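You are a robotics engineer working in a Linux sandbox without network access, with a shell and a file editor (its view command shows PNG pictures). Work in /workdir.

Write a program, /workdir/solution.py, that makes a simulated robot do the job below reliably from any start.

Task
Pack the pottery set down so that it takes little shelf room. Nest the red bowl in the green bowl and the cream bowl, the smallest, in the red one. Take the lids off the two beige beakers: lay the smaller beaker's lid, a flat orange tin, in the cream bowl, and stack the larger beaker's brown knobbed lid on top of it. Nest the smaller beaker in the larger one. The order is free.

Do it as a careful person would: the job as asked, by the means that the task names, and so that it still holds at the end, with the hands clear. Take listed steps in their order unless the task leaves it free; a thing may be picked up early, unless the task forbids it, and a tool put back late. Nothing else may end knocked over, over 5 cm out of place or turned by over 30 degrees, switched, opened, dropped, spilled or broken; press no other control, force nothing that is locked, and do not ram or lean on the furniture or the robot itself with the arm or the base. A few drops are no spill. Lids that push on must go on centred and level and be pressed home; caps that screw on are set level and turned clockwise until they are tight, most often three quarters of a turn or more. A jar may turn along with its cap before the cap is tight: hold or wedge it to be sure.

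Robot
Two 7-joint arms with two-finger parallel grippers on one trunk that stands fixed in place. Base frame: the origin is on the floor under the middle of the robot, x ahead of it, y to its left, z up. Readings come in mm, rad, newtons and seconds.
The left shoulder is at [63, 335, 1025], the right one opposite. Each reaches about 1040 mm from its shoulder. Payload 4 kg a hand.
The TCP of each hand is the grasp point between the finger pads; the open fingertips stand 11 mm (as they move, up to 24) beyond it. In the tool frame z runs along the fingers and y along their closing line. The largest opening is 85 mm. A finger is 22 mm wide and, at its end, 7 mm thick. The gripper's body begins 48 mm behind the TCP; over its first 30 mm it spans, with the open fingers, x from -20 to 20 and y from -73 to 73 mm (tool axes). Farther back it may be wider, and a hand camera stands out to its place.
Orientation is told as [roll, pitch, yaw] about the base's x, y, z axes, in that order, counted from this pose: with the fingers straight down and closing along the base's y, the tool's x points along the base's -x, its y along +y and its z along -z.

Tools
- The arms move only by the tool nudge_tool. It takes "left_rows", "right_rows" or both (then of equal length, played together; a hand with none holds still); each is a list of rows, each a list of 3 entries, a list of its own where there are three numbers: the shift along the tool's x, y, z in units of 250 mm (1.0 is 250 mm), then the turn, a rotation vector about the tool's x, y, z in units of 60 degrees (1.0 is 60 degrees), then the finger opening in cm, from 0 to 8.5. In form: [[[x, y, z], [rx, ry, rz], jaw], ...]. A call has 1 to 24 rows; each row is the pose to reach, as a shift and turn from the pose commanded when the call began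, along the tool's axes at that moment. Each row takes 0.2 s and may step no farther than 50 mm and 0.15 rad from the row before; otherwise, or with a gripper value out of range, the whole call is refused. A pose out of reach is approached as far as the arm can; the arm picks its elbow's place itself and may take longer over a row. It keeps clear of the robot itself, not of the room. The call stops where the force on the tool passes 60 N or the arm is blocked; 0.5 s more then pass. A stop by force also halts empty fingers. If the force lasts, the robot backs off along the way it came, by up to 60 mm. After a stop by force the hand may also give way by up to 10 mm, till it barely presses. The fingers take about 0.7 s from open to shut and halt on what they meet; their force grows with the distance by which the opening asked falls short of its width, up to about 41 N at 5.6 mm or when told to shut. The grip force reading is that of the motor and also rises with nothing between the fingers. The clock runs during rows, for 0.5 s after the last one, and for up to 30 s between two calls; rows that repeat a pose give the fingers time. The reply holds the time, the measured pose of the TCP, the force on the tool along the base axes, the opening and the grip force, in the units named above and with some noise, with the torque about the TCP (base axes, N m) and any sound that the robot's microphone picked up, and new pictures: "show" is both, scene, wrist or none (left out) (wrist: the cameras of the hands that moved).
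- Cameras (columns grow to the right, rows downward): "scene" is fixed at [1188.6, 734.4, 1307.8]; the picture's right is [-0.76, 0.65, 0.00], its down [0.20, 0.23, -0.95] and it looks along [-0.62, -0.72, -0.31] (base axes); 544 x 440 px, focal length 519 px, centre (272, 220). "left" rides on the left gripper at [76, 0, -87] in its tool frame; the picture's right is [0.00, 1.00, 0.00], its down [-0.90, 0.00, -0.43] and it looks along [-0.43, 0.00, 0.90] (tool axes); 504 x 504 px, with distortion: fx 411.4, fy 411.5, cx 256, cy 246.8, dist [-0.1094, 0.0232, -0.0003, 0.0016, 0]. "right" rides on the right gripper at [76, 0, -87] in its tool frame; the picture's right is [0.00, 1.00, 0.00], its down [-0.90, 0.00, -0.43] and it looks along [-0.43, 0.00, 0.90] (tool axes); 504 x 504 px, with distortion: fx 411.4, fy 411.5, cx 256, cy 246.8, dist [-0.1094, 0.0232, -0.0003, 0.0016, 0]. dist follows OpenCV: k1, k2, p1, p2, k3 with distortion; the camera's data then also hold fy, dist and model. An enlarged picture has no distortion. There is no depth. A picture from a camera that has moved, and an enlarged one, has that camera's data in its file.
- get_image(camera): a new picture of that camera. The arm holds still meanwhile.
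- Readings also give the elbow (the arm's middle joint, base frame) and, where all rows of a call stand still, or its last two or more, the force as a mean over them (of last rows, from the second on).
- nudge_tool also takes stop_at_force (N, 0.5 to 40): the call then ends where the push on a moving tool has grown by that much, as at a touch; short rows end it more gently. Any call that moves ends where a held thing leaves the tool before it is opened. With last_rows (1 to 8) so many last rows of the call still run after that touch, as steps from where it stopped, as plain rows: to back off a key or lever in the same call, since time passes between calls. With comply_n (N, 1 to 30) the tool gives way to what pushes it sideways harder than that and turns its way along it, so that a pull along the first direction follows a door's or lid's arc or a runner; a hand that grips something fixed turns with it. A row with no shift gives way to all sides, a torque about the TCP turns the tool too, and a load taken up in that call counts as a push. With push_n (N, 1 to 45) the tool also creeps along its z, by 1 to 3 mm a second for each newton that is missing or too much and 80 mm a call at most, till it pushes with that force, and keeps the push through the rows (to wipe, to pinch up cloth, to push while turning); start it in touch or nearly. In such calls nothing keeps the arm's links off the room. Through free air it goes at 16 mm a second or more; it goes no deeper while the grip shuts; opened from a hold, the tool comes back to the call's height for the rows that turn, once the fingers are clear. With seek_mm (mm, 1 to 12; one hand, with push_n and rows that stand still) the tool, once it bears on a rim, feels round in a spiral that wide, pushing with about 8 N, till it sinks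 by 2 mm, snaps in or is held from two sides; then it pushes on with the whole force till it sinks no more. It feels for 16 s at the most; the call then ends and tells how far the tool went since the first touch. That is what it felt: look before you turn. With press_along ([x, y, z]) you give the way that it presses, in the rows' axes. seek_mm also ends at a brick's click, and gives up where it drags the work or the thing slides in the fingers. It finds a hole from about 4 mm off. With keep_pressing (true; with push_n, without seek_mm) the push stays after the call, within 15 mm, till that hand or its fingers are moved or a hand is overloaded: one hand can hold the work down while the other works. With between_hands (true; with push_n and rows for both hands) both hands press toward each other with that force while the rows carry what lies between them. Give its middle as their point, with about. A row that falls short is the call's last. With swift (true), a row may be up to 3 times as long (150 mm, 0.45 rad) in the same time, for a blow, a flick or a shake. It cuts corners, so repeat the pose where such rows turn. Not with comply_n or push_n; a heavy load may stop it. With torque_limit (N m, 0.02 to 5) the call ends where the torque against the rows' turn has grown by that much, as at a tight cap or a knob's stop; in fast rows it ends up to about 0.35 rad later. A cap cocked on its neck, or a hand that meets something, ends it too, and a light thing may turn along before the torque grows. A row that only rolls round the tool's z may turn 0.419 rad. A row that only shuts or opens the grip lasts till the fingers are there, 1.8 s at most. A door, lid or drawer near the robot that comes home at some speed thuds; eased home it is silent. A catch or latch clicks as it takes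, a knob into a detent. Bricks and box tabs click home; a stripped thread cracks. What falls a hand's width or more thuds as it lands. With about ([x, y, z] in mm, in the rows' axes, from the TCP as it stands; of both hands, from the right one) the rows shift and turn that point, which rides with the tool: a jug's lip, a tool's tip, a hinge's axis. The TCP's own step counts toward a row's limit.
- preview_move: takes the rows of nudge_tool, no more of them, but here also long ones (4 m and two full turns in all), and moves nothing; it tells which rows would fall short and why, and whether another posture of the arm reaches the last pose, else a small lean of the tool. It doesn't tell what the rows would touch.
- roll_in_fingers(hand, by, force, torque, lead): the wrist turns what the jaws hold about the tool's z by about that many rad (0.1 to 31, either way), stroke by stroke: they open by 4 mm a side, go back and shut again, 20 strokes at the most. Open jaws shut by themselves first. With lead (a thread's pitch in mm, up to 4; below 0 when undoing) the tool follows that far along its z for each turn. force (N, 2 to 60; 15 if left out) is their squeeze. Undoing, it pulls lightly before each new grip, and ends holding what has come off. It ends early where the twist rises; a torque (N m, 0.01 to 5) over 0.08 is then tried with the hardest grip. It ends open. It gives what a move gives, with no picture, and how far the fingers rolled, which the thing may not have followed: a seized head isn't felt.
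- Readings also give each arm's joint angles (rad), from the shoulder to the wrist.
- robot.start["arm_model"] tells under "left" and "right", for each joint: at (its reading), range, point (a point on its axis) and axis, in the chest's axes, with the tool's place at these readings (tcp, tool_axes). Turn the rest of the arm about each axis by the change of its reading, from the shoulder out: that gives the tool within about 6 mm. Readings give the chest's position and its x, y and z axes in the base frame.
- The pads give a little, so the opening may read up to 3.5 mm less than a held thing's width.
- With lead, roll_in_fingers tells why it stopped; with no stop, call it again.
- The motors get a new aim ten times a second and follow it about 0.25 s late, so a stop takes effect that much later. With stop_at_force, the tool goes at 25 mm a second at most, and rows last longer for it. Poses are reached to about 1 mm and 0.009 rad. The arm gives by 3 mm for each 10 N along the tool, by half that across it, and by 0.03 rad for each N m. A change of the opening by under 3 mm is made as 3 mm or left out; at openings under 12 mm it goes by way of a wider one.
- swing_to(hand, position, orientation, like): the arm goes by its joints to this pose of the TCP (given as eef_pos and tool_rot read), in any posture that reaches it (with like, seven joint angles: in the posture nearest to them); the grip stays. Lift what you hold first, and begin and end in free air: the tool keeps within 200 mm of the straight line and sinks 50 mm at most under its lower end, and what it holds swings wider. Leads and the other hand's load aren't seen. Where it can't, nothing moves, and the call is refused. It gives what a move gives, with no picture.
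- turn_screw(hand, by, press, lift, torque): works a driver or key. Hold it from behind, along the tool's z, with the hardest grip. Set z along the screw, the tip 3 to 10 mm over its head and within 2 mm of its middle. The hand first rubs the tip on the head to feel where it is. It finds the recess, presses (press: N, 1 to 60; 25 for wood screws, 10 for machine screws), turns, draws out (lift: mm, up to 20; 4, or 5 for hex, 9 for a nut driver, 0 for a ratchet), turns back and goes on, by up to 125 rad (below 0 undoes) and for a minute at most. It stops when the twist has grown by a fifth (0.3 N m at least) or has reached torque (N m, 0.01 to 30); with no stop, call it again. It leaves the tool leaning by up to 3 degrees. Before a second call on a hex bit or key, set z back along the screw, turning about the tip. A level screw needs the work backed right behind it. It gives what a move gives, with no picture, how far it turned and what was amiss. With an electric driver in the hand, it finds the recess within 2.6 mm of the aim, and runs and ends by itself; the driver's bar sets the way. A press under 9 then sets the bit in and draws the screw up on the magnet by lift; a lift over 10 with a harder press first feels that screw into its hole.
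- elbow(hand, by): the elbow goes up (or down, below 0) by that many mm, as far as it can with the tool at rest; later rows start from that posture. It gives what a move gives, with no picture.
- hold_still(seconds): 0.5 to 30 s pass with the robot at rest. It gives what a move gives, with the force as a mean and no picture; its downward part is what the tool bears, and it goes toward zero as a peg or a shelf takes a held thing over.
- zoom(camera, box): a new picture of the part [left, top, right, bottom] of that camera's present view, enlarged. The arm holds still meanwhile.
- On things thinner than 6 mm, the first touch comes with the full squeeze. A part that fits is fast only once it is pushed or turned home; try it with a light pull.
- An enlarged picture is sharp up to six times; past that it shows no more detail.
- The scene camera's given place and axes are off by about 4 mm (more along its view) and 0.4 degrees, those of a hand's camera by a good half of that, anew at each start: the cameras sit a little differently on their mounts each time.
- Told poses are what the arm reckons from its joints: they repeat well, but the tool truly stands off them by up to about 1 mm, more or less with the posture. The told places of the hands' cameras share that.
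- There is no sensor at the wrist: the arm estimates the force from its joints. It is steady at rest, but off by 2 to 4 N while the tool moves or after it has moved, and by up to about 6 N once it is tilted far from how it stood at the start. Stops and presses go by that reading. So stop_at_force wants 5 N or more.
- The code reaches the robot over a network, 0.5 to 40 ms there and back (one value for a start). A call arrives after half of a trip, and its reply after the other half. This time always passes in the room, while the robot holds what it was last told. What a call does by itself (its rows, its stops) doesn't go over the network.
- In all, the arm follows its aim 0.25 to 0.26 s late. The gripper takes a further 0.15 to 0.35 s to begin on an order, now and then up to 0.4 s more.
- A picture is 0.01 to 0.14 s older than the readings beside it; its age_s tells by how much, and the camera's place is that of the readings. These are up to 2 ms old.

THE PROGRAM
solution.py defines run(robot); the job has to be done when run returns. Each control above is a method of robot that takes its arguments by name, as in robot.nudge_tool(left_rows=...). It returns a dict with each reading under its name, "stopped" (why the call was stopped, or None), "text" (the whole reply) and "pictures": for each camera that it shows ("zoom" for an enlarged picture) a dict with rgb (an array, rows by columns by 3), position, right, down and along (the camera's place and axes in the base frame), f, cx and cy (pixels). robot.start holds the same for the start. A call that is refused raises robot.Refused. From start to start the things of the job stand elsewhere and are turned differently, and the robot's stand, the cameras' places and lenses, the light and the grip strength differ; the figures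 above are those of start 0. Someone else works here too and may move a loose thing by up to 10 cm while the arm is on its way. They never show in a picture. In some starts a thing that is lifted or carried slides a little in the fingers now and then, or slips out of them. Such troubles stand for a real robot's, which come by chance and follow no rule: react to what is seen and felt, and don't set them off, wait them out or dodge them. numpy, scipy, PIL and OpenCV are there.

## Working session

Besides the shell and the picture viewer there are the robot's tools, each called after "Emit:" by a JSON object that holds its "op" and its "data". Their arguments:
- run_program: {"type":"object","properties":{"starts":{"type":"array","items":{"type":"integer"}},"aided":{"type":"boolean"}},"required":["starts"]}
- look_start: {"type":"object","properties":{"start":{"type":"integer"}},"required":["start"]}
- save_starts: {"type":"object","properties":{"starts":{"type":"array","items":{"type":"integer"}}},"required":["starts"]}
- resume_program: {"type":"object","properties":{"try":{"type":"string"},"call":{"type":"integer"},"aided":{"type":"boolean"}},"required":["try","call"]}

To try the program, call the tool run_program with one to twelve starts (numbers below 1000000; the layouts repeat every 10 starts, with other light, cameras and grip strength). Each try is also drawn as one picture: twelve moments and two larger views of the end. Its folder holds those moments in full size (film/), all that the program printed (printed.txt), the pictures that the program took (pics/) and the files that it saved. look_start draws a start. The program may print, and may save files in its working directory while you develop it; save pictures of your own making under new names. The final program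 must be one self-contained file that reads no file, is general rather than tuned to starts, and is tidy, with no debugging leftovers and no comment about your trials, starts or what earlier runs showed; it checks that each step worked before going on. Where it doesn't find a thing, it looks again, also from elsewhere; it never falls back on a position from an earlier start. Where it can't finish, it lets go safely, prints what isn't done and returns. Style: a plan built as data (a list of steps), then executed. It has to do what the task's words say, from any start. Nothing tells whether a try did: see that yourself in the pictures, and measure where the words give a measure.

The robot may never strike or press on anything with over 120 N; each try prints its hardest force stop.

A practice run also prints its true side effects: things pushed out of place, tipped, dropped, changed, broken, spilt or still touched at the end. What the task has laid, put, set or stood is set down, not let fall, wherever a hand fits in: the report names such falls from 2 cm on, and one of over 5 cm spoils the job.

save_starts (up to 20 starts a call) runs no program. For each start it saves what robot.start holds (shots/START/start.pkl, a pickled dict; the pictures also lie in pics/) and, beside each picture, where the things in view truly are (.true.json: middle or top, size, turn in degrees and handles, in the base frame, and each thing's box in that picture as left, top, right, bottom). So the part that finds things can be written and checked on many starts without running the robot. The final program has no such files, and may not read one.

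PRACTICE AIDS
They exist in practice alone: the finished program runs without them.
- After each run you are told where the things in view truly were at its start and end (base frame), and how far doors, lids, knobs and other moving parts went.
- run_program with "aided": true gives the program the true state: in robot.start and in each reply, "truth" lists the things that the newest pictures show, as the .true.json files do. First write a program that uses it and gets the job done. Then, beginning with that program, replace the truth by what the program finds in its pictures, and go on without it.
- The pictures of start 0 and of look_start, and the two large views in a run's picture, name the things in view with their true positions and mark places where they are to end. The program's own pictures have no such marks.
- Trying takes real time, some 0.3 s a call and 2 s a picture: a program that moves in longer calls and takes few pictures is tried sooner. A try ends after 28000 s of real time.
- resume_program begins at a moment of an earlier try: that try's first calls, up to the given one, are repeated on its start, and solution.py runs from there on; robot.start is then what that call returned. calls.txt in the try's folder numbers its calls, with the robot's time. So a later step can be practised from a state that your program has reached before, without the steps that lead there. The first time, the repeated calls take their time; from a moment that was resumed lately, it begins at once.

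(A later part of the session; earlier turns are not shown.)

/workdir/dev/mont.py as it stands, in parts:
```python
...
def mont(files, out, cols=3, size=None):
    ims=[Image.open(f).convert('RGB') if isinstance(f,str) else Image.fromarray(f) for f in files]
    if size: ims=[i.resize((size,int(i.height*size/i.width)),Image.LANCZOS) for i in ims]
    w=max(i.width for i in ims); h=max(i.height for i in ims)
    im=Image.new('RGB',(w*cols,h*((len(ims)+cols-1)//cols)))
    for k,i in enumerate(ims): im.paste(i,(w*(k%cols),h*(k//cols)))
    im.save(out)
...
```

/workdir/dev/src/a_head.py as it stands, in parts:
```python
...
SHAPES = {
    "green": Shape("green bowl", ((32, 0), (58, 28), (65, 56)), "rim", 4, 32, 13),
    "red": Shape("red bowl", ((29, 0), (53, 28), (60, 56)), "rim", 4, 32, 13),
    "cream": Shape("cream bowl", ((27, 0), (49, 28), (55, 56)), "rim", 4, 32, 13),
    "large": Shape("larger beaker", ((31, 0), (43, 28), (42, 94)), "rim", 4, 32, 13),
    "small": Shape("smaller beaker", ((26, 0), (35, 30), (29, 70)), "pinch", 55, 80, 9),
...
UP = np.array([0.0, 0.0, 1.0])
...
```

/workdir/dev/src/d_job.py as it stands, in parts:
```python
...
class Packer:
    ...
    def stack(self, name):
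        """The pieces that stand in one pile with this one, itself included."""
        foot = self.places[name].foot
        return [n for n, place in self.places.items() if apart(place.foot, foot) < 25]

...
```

```bash
cd /workdir; cat dev/src/d_job.py
```

```text
# ----------------------------------------------------------------------------------------------
# The job
# ----------------------------------------------------------------------------------------------

class Packer:
    """Keeps track of the pieces and carries out the steps."""

    def __init__(self, robot):
        self.robot = robot
        self.hands = [Hand(robot, "left"), Hand(robot, "right")]
        self.places = {}
        self.homes = []         # where pieces were first seen: the table is known to lie between
        self.table = 0.0
        self.released = {}      # bearing of the jaws when a bowl was last let go in another

    # ---- what stands where ----

    def stack(self, name):
        """The pieces that stand in one pile with this one, itself included."""
        foot = self.places[name].foot
        return [n for n, place in self.places.items() if apart(place.foot, foot) < 25]

    def posts(self, skip=()):
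        """The pieces that stand, as upright cylinders (x, y, top, radius)."""
        held = [hand.holding for hand in self.hands]
        posts = []
        for name, place in self.places.items():
            if name not in skip and name not in held:
                sag = math.sin(math.radians(place.tilt))
                posts += [(*(place.at(z) + r * sag * UP), r) for r, z in SHAPES[name].outline]
        return np.array(posts)

    def seat(self, step):
        return self.places[step.onto].foot + SEATS[step.piece, step.onto] * UP

    def is_done(self, step):
        place, seat = self.places[step.piece], self.seat(step)
        return apart(place.foot, seat) < 14 and abs(place.foot[2] - seat[2]) < 5 and place.tilt < 14

    def over_table(self, point):
        hull = cv2.convexHull(np.float32(self.homes))
        return cv2.pointPolygonTest(hull, (float(point[0]), float(point[1])), True) > -20

    # ---- moving about ----

    def route(self, hand, goal, via):
        """Poses from here to the goal, each as low as what stands near it allows."""
        start = hand.pose
        corners = np.array([start[0][:2], *via, goal[0][:2]])
        marks = np.r_[0, np.cumsum(np.linalg.norm(np.diff(corners, axis=0), axis=1) + 1e-6)]
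        swing = abs(hand.heading(*goal) - hand.heading(*start))
        parts = np.linspace(0, 1, 2 + int(marks[-1] / 15 + swing / 8))
        floor = self.table + (25 if hand.holding else 150)
        posts, poses = self.posts(), []
        for part in parts:
            plan = [np.interp(part * marks[-1], marks, corners[:, k]) for k in (0, 1)]
            pose = np.array([*plan, 0.0]), blend(hand, start, goal, part)
            discs = self.discs(hand, pose)
            pose[0][2] = max(floor - discs[:, 2].min(), overlap(discs, posts, 22) + 10)
            poses.append(pose)
        heights = np.array([pose[0][2] for pose in poses])
        heights[0], heights[-1] = max(heights[0], start[0][2]), max(heights[-1], goal[0][2])
        ramp = np.abs(parts[:, None] - parts[None, :]) * marks[-1] * 0.8
        for pose, height in zip(poses, (heights[None, :] - ramp).max(axis=1)):
            pose[0][2] = height
        return poses, marks[-1]

    def discs(self, hand, pose):
        if hand.holding:
            return discs_of(pose, hand.width, SHAPES[hand.holding], hand.held_place(pose))
        return discs_of(pose, hand.jaw)

    def travel(self, hand, goal):
        """Go to the goal or, with a piece, to the lowest free height over it."""
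        for other in self.hands:
            if other is not hand:
                self.park(other)
        self.go(hand, goal)

    def go(self, hand, goal):
        start = hand.pose[0]
        vias = [()]
        if hand.holding and apart(start, goal[0]) > 120:
            across = unit(np.cross(goal[0] - start, UP))
            carried = hand.held_place().foot - start
            for part, aside in itertools.product((0.3, 0.5, 0.7), (-120, -80, -40, 40, 80, 120)):
                via = start + part * (goal[0] - start) + aside * across
                if self.over_table(via + carried):
                    vias.append((via[:2],))
        routes = [self.route(hand, goal, via) for via in vias]
        poses, _ = min(routes, key=lambda r: np.mean([p[2] for p, _ in r[0]]) + 0.12 * r[1])
        if not hand.holding:
            poses.append(goal)
        rise = [(start + part * (poses[0][0] - start), poses[0][1]) for part in (0.33, 0.67)]
        hand.follow([hand.eased(*pose) for pose in rise + poses], 30 if hand.holding else 45)

    def park(self, hand):
        spot = np.array([hand.shoulder[0] + 330, hand.shoulder[1] + 150 * hand.side, self.table + 330])
        if norm(hand.pose[0] - spot) > 20:
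            self.go(hand, (spot, pitched(15)))

    # ---- choosing a hand and a grip ----

    def yaws(self, hand, grip, foot, opening, skip, rise):
        """{yaw: cost} of the ways round an upright piece from which the hand reaches it freely."""
        posts, found = self.posts(skip), {}
        for aside in range(-100, 101, 10):
            yaw = hand.toward(foot) + aside
            tcp, axes = grip.pose(foot, yaw)
            spare = hand.spare_reach(tcp + rise * UP, axes)
            if spare < 0 or abs(hand.heading(tcp, axes) - hand.toward(tcp)) > 135:
                continue
            discs = np.vstack([discs_of((tcp - back * axes[:, 2], axes), opening) for back in (0, 45)])
            if overlap(discs, posts, 3) < 0:
                tight = sum(overlap(discs, posts, margin) > -8 for margin in (10, 20, 35))
                found[yaw] = abs(aside) / 40 + 2 * tight + max(0, 20 - spare) / 10
        return found

    def yaws_to_take(self, hand, grip, name, foot=None):
        skip = [name] if foot is not None else self.stack(name)
        foot = self.places[name].foot if foot is None else foot
        return self.roomy(name, self.yaws(hand, grip, foot, SHAPES[name].opening, skip, 15))

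    def yaws_to_put(self, hand, grip, name, foot, onto=None):
        skip = [name] + (self.stack(onto) if onto else [])
        top = self.places[onto].at(SHAPES[onto].height)[2] if onto else foot[2]
        rise = min(max(top - foot[2], 0) + 10, 60)
        return self.roomy(name, self.yaws(hand, grip, foot, SHAPES[name].width + 16, skip, rise))

    @staticmethod
    def roomy(name, yaws):
        """The beakers are not quite round: prefer yaws that leave room to turn both ways."""
        if name != "small":
            return yaws
        return {yaw: cost + 4 * sum(not any(abs(yaw + by - y) < 1 for y in yaws) for by in (-20, 20))
                for yaw, cost in yaws.items()}

    def best_way(self, name, target, onto, max_pitch, start=None):
        """(cost, hand, grip, yaw) of the best grip that both takes the piece and puts it down."""
        ways = []
        for hand, grip in itertools.product(self.hands, grips_for(SHAPES[name], max_pitch)):
            take = self.yaws_to_take(hand, grip, name, start)
            put = take and self.yaws_to_put(hand, grip, name, target, onto)
            if put:
                yaw = min(take, key=take.get)
                ways.append((take[yaw] + min(put.values()) + grip.pitch / 10, hand, grip, yaw))
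        return min(ways, key=lambda way: way[0], default=None)

    def free_spots(self, name):
        """Places on the table, between where the pieces stood, with room for this piece."""
        posts, spots = self.posts([name]), []
        for (a, b), part in itertools.product(itertools.combinations(self.homes, 2), (0, 1, 0.5, 0.25, 0.75)):
            spot = np.array([*(a + part * (b - a)), self.table])
            room = np.min(np.linalg.norm(posts[:, :2] - spot[:2], axis=1) - posts[:, 3])
            if room > SHAPES[name].radius + 35 and all(apart(spot, other) > 50 for other in spots):
                spots.append(spot)
        return spots

    def best_relay(self, step):
        """(spot, way) for a halt on the table from which the step can be done."""
        relays = []
        for spot in self.free_spots(step.piece):
            there = self.best_way(step.piece, spot, None, 60)
            onward = there and self.best_way(step.piece, self.seat(step), step.onto, step.max_pitch, spot)
            if onward:
                length = apart(self.places[step.piece].foot, spot) + apart(spot, self.seat(step))
                relays.append((there[0] + 2 * onward[0] + length / 150, spot, there))
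        if not relays:
            raise Trouble(f"no way to bring the {SHAPES[step.piece].label} to its place")
        return min(relays, key=lambda relay: relay[0])[1:]

    # ---- taking and putting ----

    def take(self, hand, grip, yaw, name):
        shape, planned = SHAPES[name], self.places[name].foot
        hand.jaw = shape.opening
        for back in (110, 40):
            tcp, axes = grip.pose(self.places[name].foot, yaw)
            tcp = tcp - back * axes[:, 2]
            if back > 50:
                tcp[2] += max(0, overlap(discs_of((tcp, axes), hand.jaw), self.posts(), 15) + 10)
                self.travel(hand, (tcp, axes))
            else:
                hand.follow([(tcp, axes)])
            if not self.look_at(hand, name):
                raise Trouble(f"the {shape.label} is not where it was")
            if norm(self.places[name].foot - planned) > 15:
                raise Trouble(f"the {shape.label} has moved")
        tcp, axes = grip.pose(self.places[name].foot, yaw)
        hand.follow([(tcp - 35 * axes[:, 2], axes)])
        if hand.follow([(tcp, axes)], 10, feel=True):
            raise Trouble(f"the fingers met something at the {shape.label}")
        width = hand.set_jaw(0)
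        if name == "small":
            width = self.find_narrow_side(hand, grip, yaw, width)
        if not max(shape.width - 6, 1.5) < width < shape.width + 11:
            raise Trouble(f"missed the {shape.label} (the jaws read {width:.0f} mm)")
        hand.holding = name
        hand.note_held(self.places[name])
        hand.shift(14 * UP, 10)
        self.look_held(hand)

    def find_narrow_side(self, hand, grip, yaw, width):
        """Grip the smaller beaker anew, turned a little, until the pads lie on its narrow sides."""
        foot = self.places["small"].foot
        free = self.yaws_to_take(hand, grip, "small")
        tried = {yaw: width}
        for by in (20, -20):
            if width > 57.5 and any(abs(yaw + by - other) < 6 for other in free):
                tried[yaw + by] = width = self.regrip(hand, grip.pose(foot, yaw + by))
        best = min(tried, key=tried.get)
        return width if width < tried[best] + 0.5 else self.regrip(hand, grip.pose(foot, best))

    @staticmethod
    def regrip(hand, pose):
        hand.set_jaw(SHAPES["small"].opening)
        hand.follow([pose], 10)
        return hand.set_jaw(0)

    @staticmethod
    def level_grip(hand):
        """The grip as it now is, turned so that the held piece is upright."""
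        axes = hand.pose[1]
        axes = turn_onto(axes @ hand.held.axis, UP) @ axes
        return make_grip(-axes @ hand.held.foot, axes)

    def put_pose(self, hand, foot, yaw=None, onto=None):
        """Pose that stands the held piece on the foot place, with the tool's x at that bearing."""
        grip = self.level_grip(hand)
        if yaw is None:
            yaws = self.yaws_to_put(hand, grip, hand.holding, foot, onto)
            if not yaws:
                raise Trouble(f"cannot reach there with the {SHAPES[hand.holding].label} as it is held")
            if onto and SHAPES[hand.holding].grip == "rim":
                for yaw in yaws:
                    jaws = yaw + bearing(grip.axes[:, 1])
                    if hand.holding in self.released:
                        yaws[yaw] += 2 * math.cos(math.radians(8 * (jaws - self.released[hand.holding])))
                    elif onto in self.released:
                        yaws[yaw] -= math.cos(math.radians(8 * (jaws - self.released[onto])))
            return grip.pose(foot, min(yaws, key=yaws.get))
        return grip.pose(foot, yaw - bearing(grip.axes[:, 0]))

    def set_down(self, hand, spot):
        """Stand the held piece on the table."""
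        name = hand.holding
        pose = self.put_pose(hand, spot)
        self.travel(hand, pose)
        self.look_held(hand)
        tcp, axes = self.put_pose(hand, spot, bearing(pose[1][:, 0]))
        hand.follow([hand.eased(tcp + 12 * UP, axes)], 20)
        hand.follow([(tcp - 2 * UP, axes)], 5, feel=True)
        self.release(hand, Place(spot.copy()), SHAPES[name].opening)

    def release(self, hand, place, opening):
        name = hand.holding
        self.places[name] = place
        hand.let_go(opening)
        axes = hand.pose[1]
        hand.shift(22 * unit(UP - axes[:, 2]), 8)
        hand.jaw = 85
        hand.shift(-75 * axes[:, 2] + 15 * UP, 30)
        if not self.look_at(hand, name):
            raise Trouble(f"the {SHAPES[name].label} is not where it was put")

    def put(self, hand, step):
        shape, label = SHAPES[step.piece], SHAPES[step.onto].label
        planned = self.seat(step)
        pose = self.put_pose(hand, planned, onto=step.onto)
        self.travel(hand, self.peek_pose(hand, pose, step.onto))
        self.look_held(hand)
        if not self.look_at(hand, step.onto):
            raise Trouble(f"the {label} is not where it was")
        if apart(self.seat(step), planned) > 15:
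            return self.put(hand, step)
        yaw = bearing(pose[1][:, 0])
        self.travel(hand, self.put_pose(hand, self.seat(step), yaw))
        self.look_held(hand)
        for by in (0, 20, -20, 10, -10, 30) if step.piece == "small" else (0,):
            tcp, axes = self.put_pose(hand, self.seat(step), yaw + by)
            top = self.places[step.onto].at(SHAPES[step.onto].height)[2]
            tips = discs_of((tcp, axes), hand.width)[:2, 2].min() - 11 * abs(axes[2, 0]) * 0.3
            short = max(top + step.finger_gap - tips, -3 if step.feel else 0)
            hand.follow([hand.eased(np.r_[tcp[:2], hand.pose[0][2]], axes)], 10)
            hand.follow([hand.eased(tcp + (short + rise) * UP, axes) for rise in np.linspace(hand.pose[0][2] - tcp[2] - short, 0, 5)[1:]], 5, feel=True)
            left = hand.pose[0][2] - tcp[2] - short
            print("   put", step.piece, "by", by, "short", round(short, 1), "left", round(left, 1))
            self.look_held(hand)
            if left < 12:
                break
            hand.shift(8 * UP, 5)
        else:
            raise Trouble(f"the {shape.label} does not go into the {label}")
        self.released[step.piece] = bearing(hand.pose[1][:, 1])
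        print("   yaws", TRUTH[step.piece]['yaw'], TRUTH[step.onto]['yaw'], "rel", wrap(TRUTH[step.piece]['yaw'] - TRUTH[step.onto]['yaw'], 45 if shape.grip == 'rim' else 60), "jaws", round(wrap(self.released[step.piece] - TRUTH[step.piece]['yaw'], 45 if shape.grip == 'rim' else 60)), hand.width)
        self.release(hand, Place(self.seat(step)), hand.width + (14 if shape.grip == "rim" or step.piece == "lid" else 6))

    def peek_pose(self, hand, pose, name):
        """A pose near the given one from which the camera sees past the held piece."""
        tcp, axes = pose
        back = -unit(axes[:, 0] * [1, 1, 0])
        height = self.places[name].at(SHAPES[name].height)[2] + 12 - hand.held_place(pose).foot[2]
        ways = [turn(UP, by) @ back for by in (0, 30, -30, 60, -60, 90, -90, 120, -120)]
        foot = hand.held_place(pose).foot
        way = next((w for w in ways if self.over_table(foot + 80 * w)), back)
        return tcp + 80 * way + height * UP, axes

    def do(self, step):
        way = self.best_way(step.piece, self.seat(step), step.onto, step.max_pitch)
        if way is None:
            spot, (_, hand, grip, yaw) = self.best_relay(step)
            print("relay", step.piece, hand.name, grip.pitch, round(yaw), spot.round())
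            self.take(hand, grip, yaw, step.piece)
            self.set_down(hand, spot)
        else:
            _, hand, grip, yaw = way
            print("direct", step.piece, hand.name, grip.pitch, round(yaw), round(way[0], 1))
            self.take(hand, grip, yaw, step.piece)
            self.put(hand, step)

    def recover(self):
        for hand in self.hands:
            name = hand.holding
            if name and hand.width > max(1.5, SHAPES[name].width - 8):
                here = hand.held_place().foot
                self.set_down(hand, min(self.free_spots(name), key=lambda spot: apart(spot, here)))
            elif hand.pose[0][2] < self.table + 200:
                hand.let_go(85 if name else max(hand.jaw, hand.width + 15))
                hand.shift(-50 * hand.pose[1][:, 2] + 10 * UP)
        self.survey()

    def work(self):
        for hand in self.hands:
            tcp = np.array([hand.shoulder[0] + 400, hand.shoulder[1], hand.shoulder[2] + 230])
            hand.unwind(tcp, pitched(30))
        self.survey()
        for place in self.places.values():
            if all(apart(place.foot, home) > 30 for home in self.homes):
                self.homes.append(place.foot[:2].copy())
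        for attempt in range(14):
            left = [step for step in PLAN if not self.is_done(step)]
            if not left:
                break
            try:
                self.do(left[0])
            except Trouble as trouble:
                print("TROUBLE", trouble)
                self.recover()
        for hand in self.hands:
            self.park(hand)
        print("left:", [step.piece for step in PLAN if not self.is_done(step)])
```

```bash
cd /workdir/dev; cat mont.py; python3 - <<'E'
import pickle, numpy as np, cv2
L=pickle.load(open('../runs/011_start0/log.pkl','rb'))
for i,e in enumerate(L): print(i,e['kind'],e['name'],e['hand'],e['holding'],round(e['width'],1),list(e['now'])[:8] if i<4 else '')
print({k:v for k,v in L[0]['pic'].items() if k!='rgb'})
print(L[0]['now'])
E
```

```text
import sys
from PIL import Image
def mont(files, out, cols=3, size=None):
    ims=[Image.open(f).convert('RGB') if isinstance(f,str) else Image.fromarray(f) for f in files]
    if size: ims=[i.resize((size,int(i.height*size/i.width)),Image.LANCZOS) for i in ims]
    w=max(i.width for i in ims); h=max(i.height for i in ims)
    im=Image.new('RGB',(w*cols,h*((len(ims)+cols-1)//cols)))
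    for k,i in enumerate(ims): im.paste(i,(w*(k%cols),h*(k//cols)))
    im.save(out)
if __name__=='__main__':
    mont(sys.argv[3:], '/tmp/m.png', int(sys.argv[1]), int(sys.argv[2]) or None)
0 survey None left None 85.2 ['red', 'green', 'cream', 'tin', 'lid', 'small', 'large']
1 survey None left None 85.2 ['red', 'green', 'cream', 'tin', 'lid', 'small', 'large']
2 survey None right None 85.2 ['red', 'green', 'cream', 'tin', 'lid', 'small', 'large']
3 survey None right None 85.2 ['red', 'green', 'cream', 'tin', 'lid', 'small', 'large']
4 at red right None 32.5 
5 at red right None 32.5 
6 held red right red 5.2 
7 held red right red 5.2 
8 at green right red 5.2 
9 held red right red 5.2 
10 held red right red 5.2 
11 at red right None 85.2 
12 at red right None 32.5 
13 at red right None 32.5 
14 held red right red 3.5 
15 held red right red 3.5 
16 at green right red 3.5 
17 held red right red 3.5 
18 held red right red 3.5 
19 at red right None 85.2 
20 at red right None 32.5 
21 at red right None 32.5 
22 held red right red 3.5 
23 held red right red 4.0 
24 at green right red 4.0 
25 held red right red 4.0 
26 held red right red 4.0 
27 at red right None 85.2 
28 at red right None 32.0 
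29 at red right None 32.0 
30 held red right red 3.5 
31 held red right red 3.5 
32 at green right red 3.5 
33 held red right red 3.5 
34 held red right red 3.5 
35 at red right None 84.8 
36 at cream left None 32.5 
37 at cream left None 32.5 
38 held cream left cream 7.5 
39 held cream left cream 7.5 
40 at red left cream 7.5 
41 held cream left cream 7.5 
42 held cream left cream 7.5 
43 at cream left None 85.2 
44 at tin right None 84.8 
45 at tin right None 84.8 
46 held tin right tin 69.5 
47 held tin right tin 69.5 
48 at cream right tin 69.5 
49 held tin right tin 69.5 
50 held tin right tin 69.5 
51 at tin right None 85.2 
52 at lid right None 50.5 
53 at lid right None 50.5 
54 held lid right lid 19.5 
55 held lid right lid 19.5 
56 at tin right lid 19.5 
57 held lid right lid 19.5 
58 held lid right lid 19.5 
59 at lid right None 85.2 
60 at small right None 80.5 
61 at small right None 80.5 
62 held small right small 55.2 
63 held small right small 55.2 
64 at large right small 55.2 
65 held small right small 53.5 
66 held small right small 53.5 
67 at small right None 84.8 
{'position': array([ 593.4,  455.1, 1394.2]), 'right': array([ 5.0e-04, -1.0e+00,  3.5e-03]), 'down': array([-0.984 , -0.0011, -0.1786]), 'along': array([ 0.1786, -0.0033, -0.984 ]), 'f': 411.4, 'cx': 256.0, 'cy': 246.8, 'fy': 411.5, 'dist': array([-0.1094,  0.0232, -0.0003,  0.0016,  0.    ]), 'model': 'radial', 'age_s': 0.026}
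{'red': {'name': 'stoneware bowl', 'centre': [641.0, 11.0, 878.0], 'size': [120.0, 120.0, 56.0], 'yaw': 156.0, 'tilt': 0, 'foot_top_z': [850.0, 906.0]}, 'green': {'name': 'stoneware bowl', 'centre': [809.0, -210.0, 878.0], 'size': [130.0, 130.0, 56.0], 'yaw': -13.0, 'tilt': 0, 'foot_top_z': [850.0, 906.0]}, 'cream': {'name': 'stoneware bowl', 'centre': [689.0, 364.0, 878.0], 'size': [110.0, 110.0, 56.0], 'yaw': 147.0, 'tilt': 0, 'foot_top_z': [850.0, 906.0]}, 'tin': {'name': 'tin of encaustic wax', 'centre': [846.0, -31.0, 935.0], 'size': [70.0, 70.0, 30.0], 'yaw': 38.0, 'tilt': 0, 'foot_top_z': [920.0, 950.0]}, 'lid': {'name': 'teapot lid', 'centre': [656.0, -272.0, 964.0], 'size': [86.0, 86.0, 40.0], 'yaw': -64.0, 'tilt': 0, 'foot_top_z': [944.0, 984.0], 'handles': [[656.0, -272.0, 980.0]]}, 'small': {'name': 'bisque beaker', 'centre': [846.0, -31.0, 885.0], 'size': [72.0, 62.0, 70.0], 'yaw': 38.0, 'tilt': 0, 'foot_top_z': [850.0, 920.0]}, 'large': {'name': 'bisque beaker', 'centre': [656.0, -272.0, 897.0], 'size': [89.0, 77.0, 94.0], 'yaw': -64.0, 'tilt': 0, 'foot_top_z': [850.0, 944.0]}}
```

```bash
cd /workdir/dev; cat > lg.py <<'E'
import pickle, numpy as np, cv2, glob
from mont import mont
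def load(run):
    L=pickle.load(open(f'/workdir/runs/{run}/log.pkl','rb'))
    for e in L:
        e['pic']=dict(e['pic']); e['pic']['rgb']=cv2.imdecode(e['pic']['rgb'],1)
    return L
RUNS=['011_start0','012_start1','012_start2','012_start3','012_start4','011_start5','012_start6','012_start7','012_start8','012_start9']
E
python3 - <<'E'
from lg import *
L=load(RUNS[0])
mont([L[i]['pic']['rgb'] for i in (0,1,2,3,4,5,6,8,9,10,11,43)],'/tmp/m.png',4,440)
mont([L[i]['pic']['rgb'] for i in (44,45,46,48,50,51,52,55,56,59,61,64,65,66,67,41)],'/tmp/m2.png',4,440)
E
```

```text
(no output)
```

View /tmp/m.png

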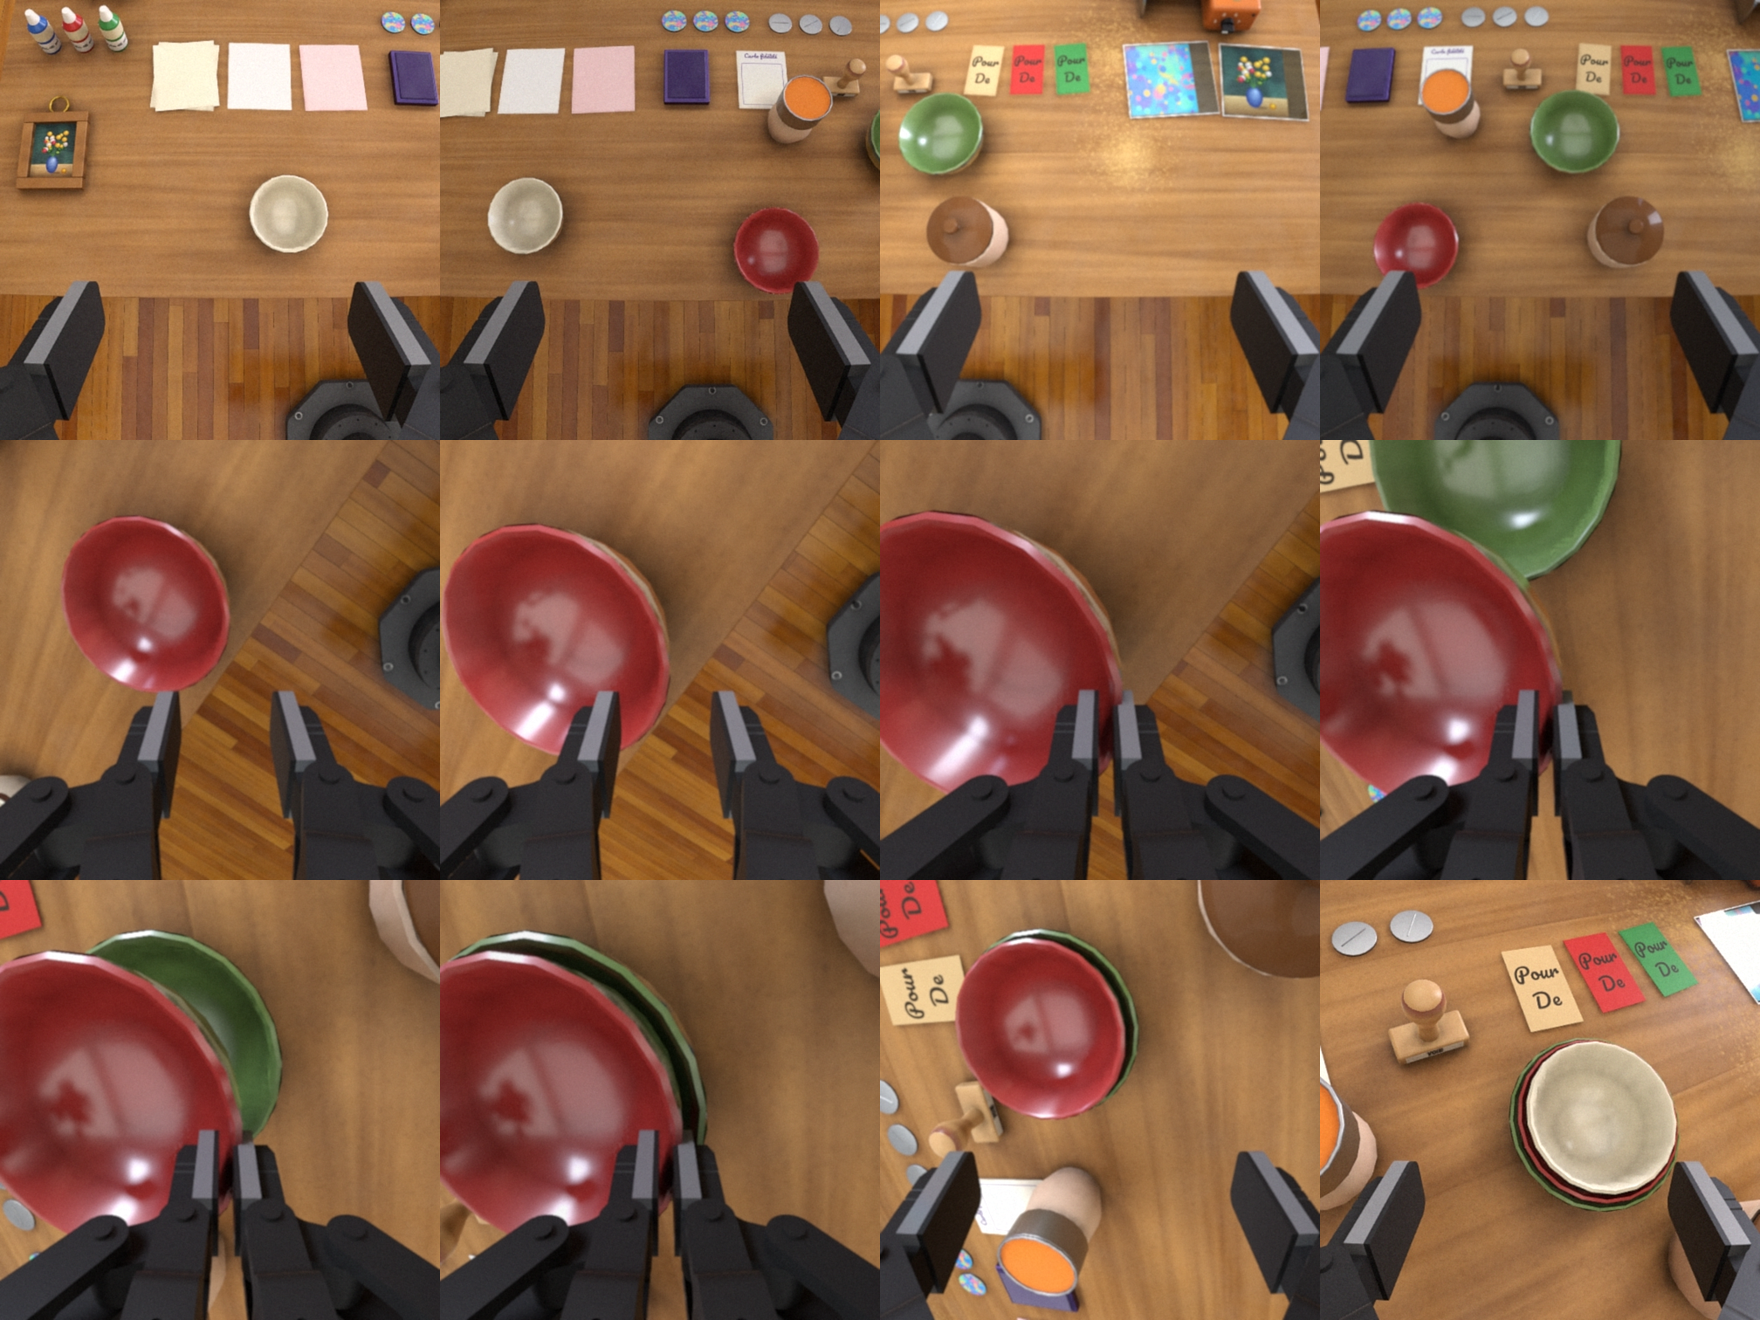

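View /tmp/m2.png

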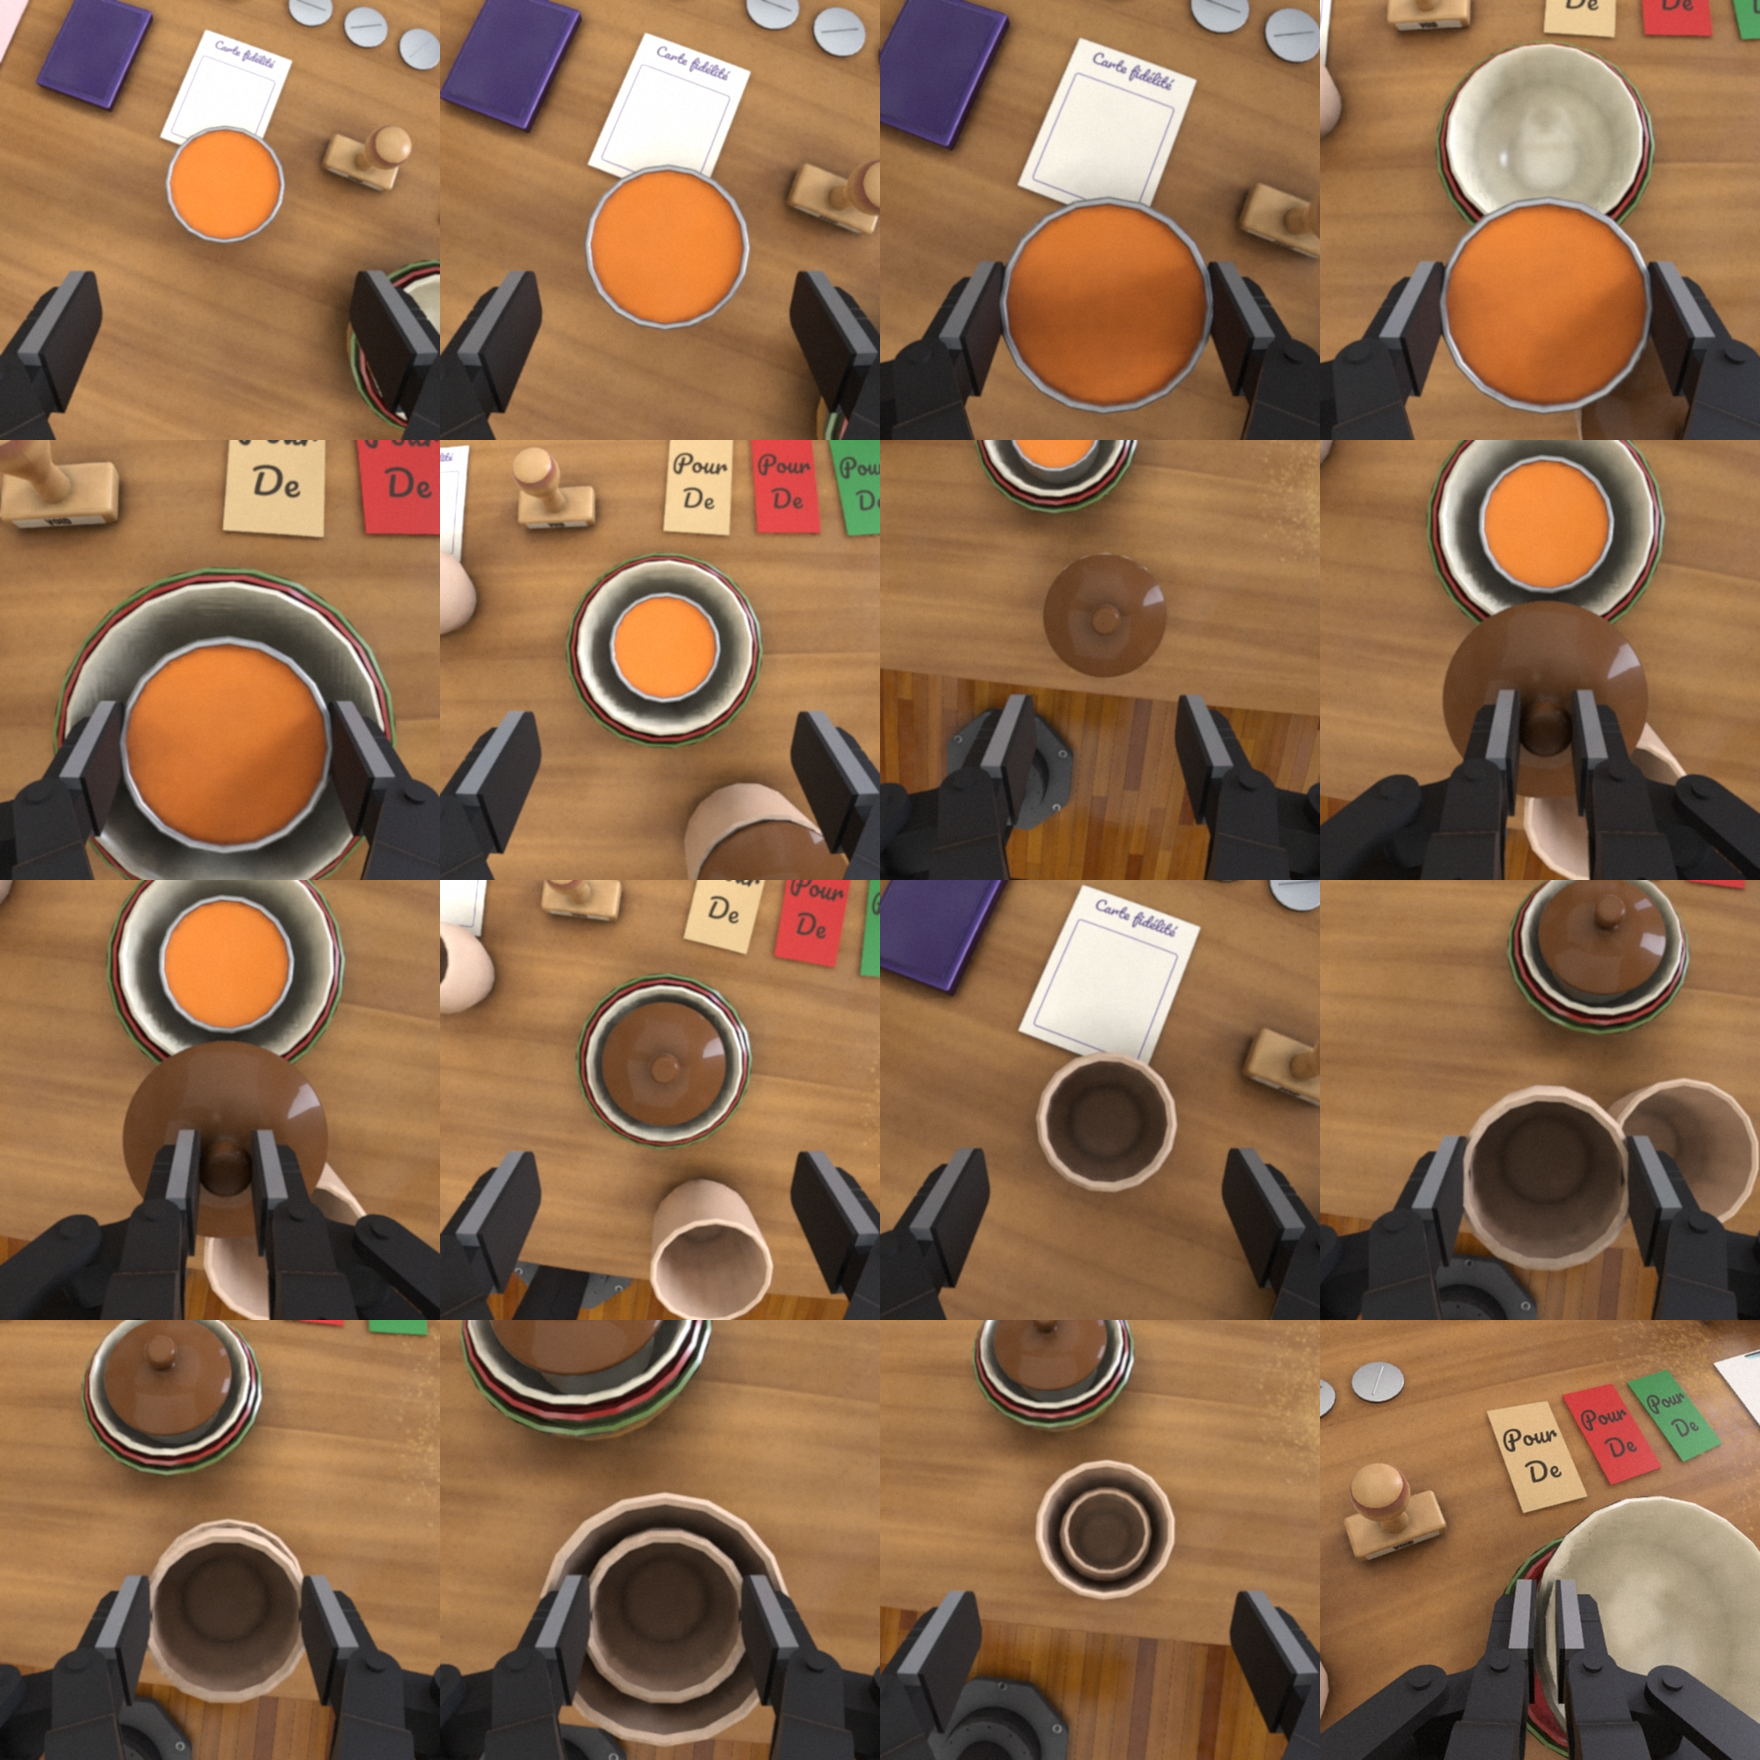

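```bash
cd /workdir/dev; python3 - <<'E'
from lg import *
ims=[]
for r in RUNS[1:]:
    L=load(r); ims+=[L[1]['pic']['rgb'],L[3]['pic']['rgb']]
mont(ims,'/tmp/m.png',5,380)
E
```

```text
(no output)
```

View /tmp/m.png

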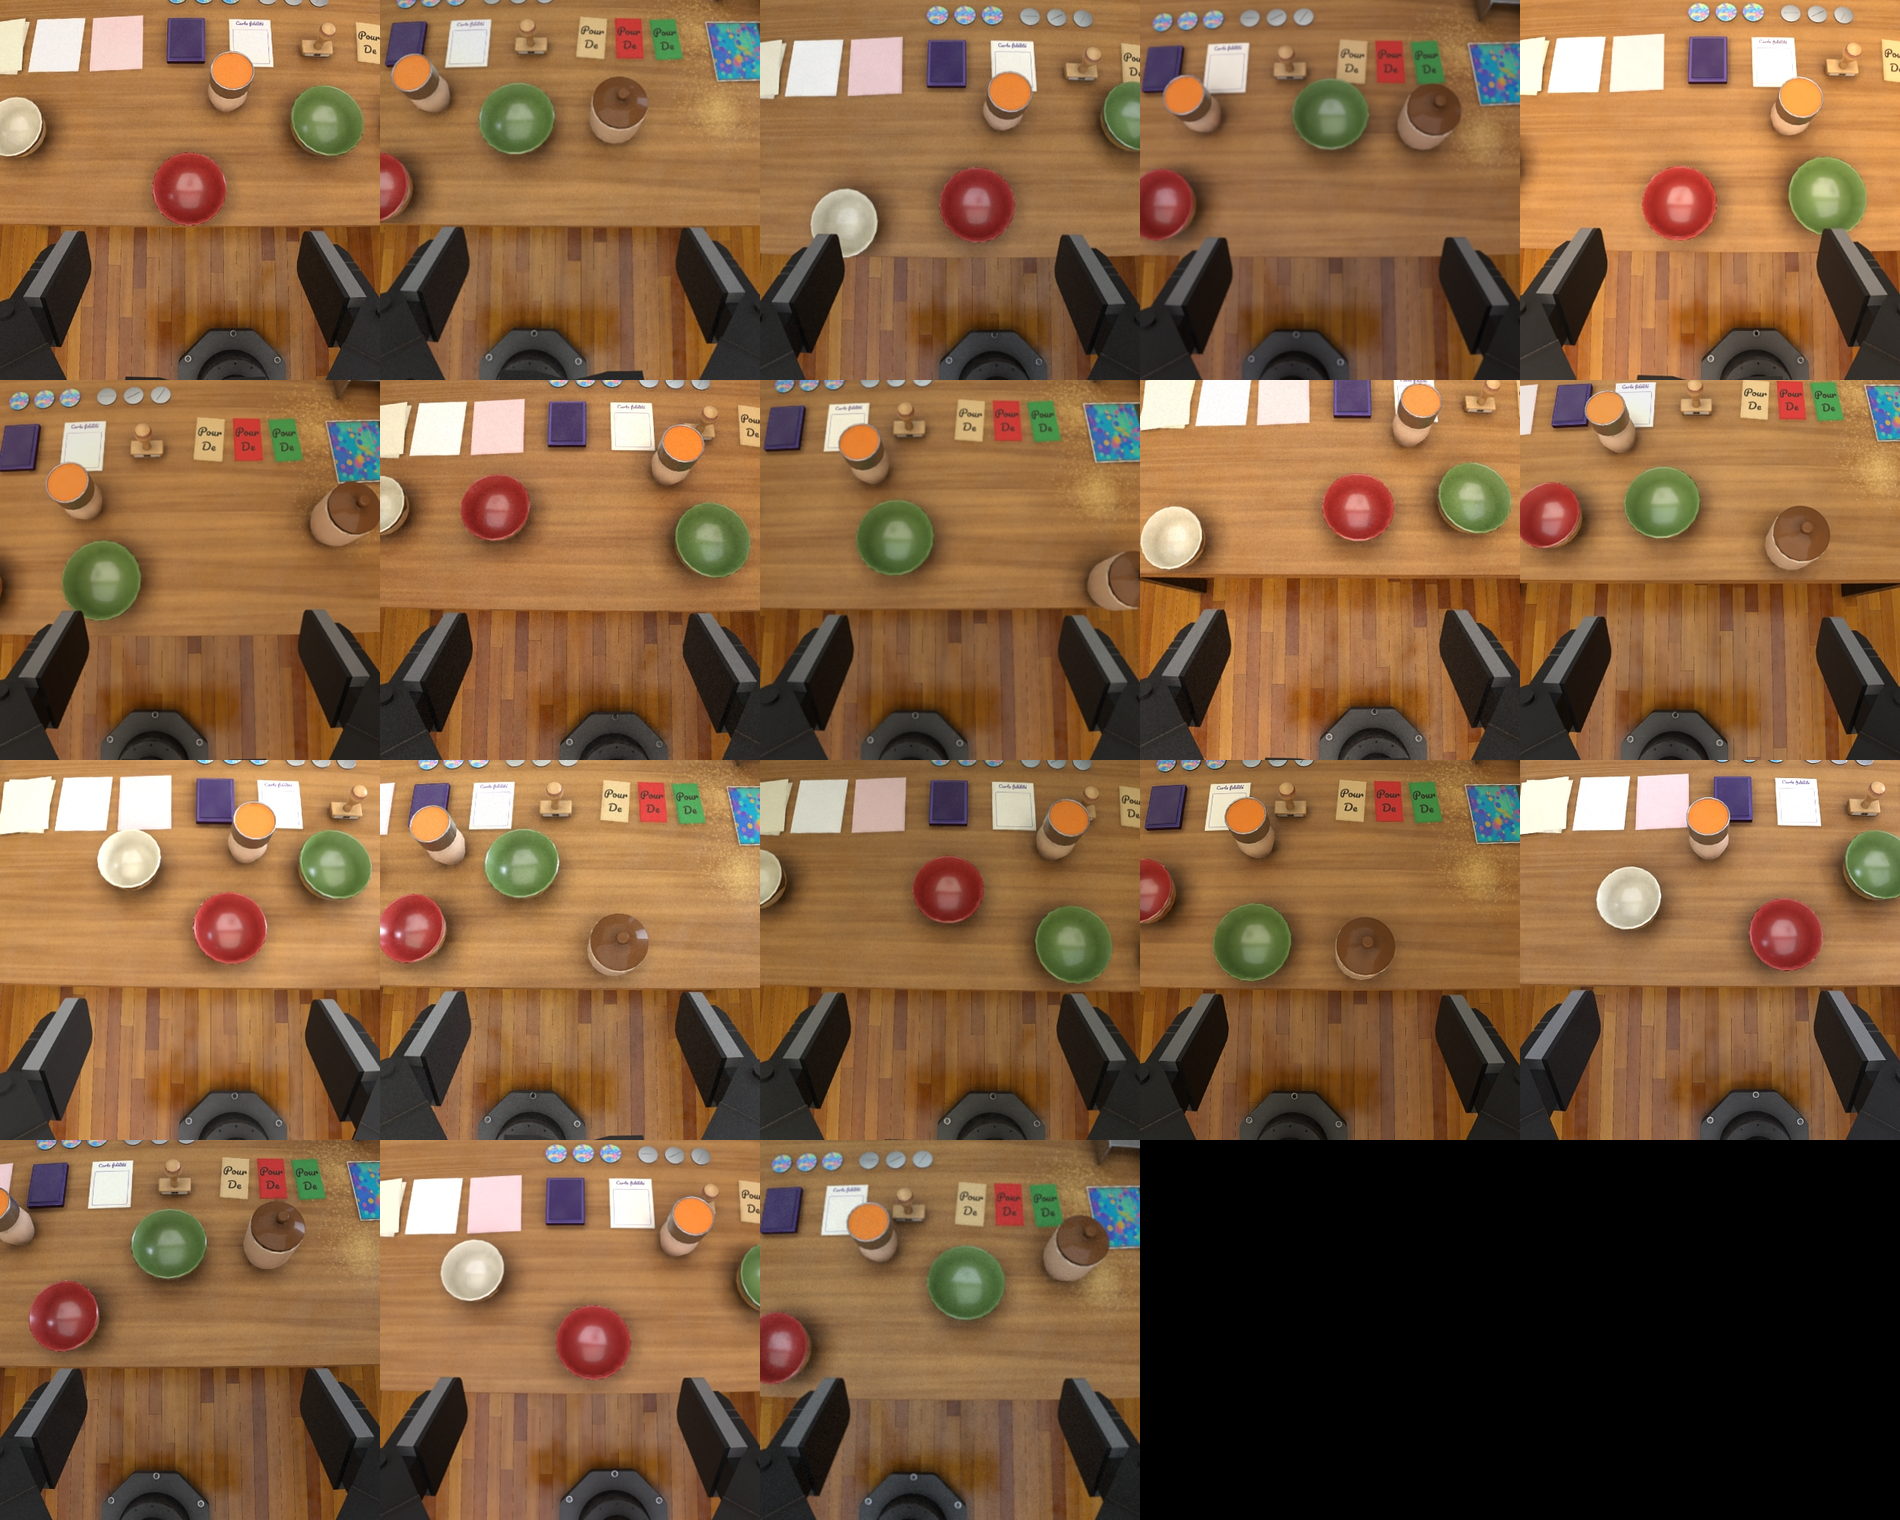

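```bash
cd /workdir/dev; cat > v0.py <<'E'
import sys; from lg import *
exec(open('src/a_head.py').read())
def project(pic, P):
    q=(P-pic['position'])@np.array([pic['right'],pic['down'],pic['along']]).T
    x,y=q[...,0]/q[...,2],q[...,1]/q[...,2]; k1,k2,p1,p2,k3=pic.get('dist',np.zeros(5)); r2=x*x+y*y
    g=1+k1*r2+k2*r2*r2
    return (x*g+2*p1*x*y+p2*(r2+2*x*x))*pic['f']+pic['cx'], (y*g+p1*(r2+2*y*y)+2*p2*x*y)*pic.get('fy',pic['f'])+pic['cy']
def samp(pic,P):
    u,v=project(pic,P); return cv2.remap(pic['rgb'],np.float32(u),np.float32(v),cv2.INTER_LINEAR)
RING={'green':(65,56),'red':(60,56),'cream':(55,56),'tin':(35,30),'lid':(43,7),'small':(29,70),'large':(42,94)}
E
python3 - <<'E'
exec(open('v0.py').read())
rows=[]
for name in RING:
    strips=[]
    for r in RUNS:
        L=load(r)
        es=[e for e in L if e['kind']=='at' and e['name']==name and name in e['now']]
        e=es[0]; t=e['now'][name]; R,h=RING[name]
        c=np.array(t['centre'])+UP*(h-SHAPES[name].height/2)
        a=np.linspace(0,2*np.pi,180,endpoint=False); d=np.arange(-10,10.1,.25)
        P=c+(R+d)[:,None,None]*np.stack([np.cos(a),np.sin(a),0*a],-1)[None]
        s=samp(e['pic'],P); s[40,::4]=(0,255,255); strips.append(s)
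    rows.append(np.hstack([np.pad(s,((2,2),(2,2),(0,0))) for s in strips]))
cv2.imwrite('/tmp/m.png',cv2.resize(np.vstack(rows),None,fx=1,fy=2)[...,::-1])
E
```

```text
(no output)
```

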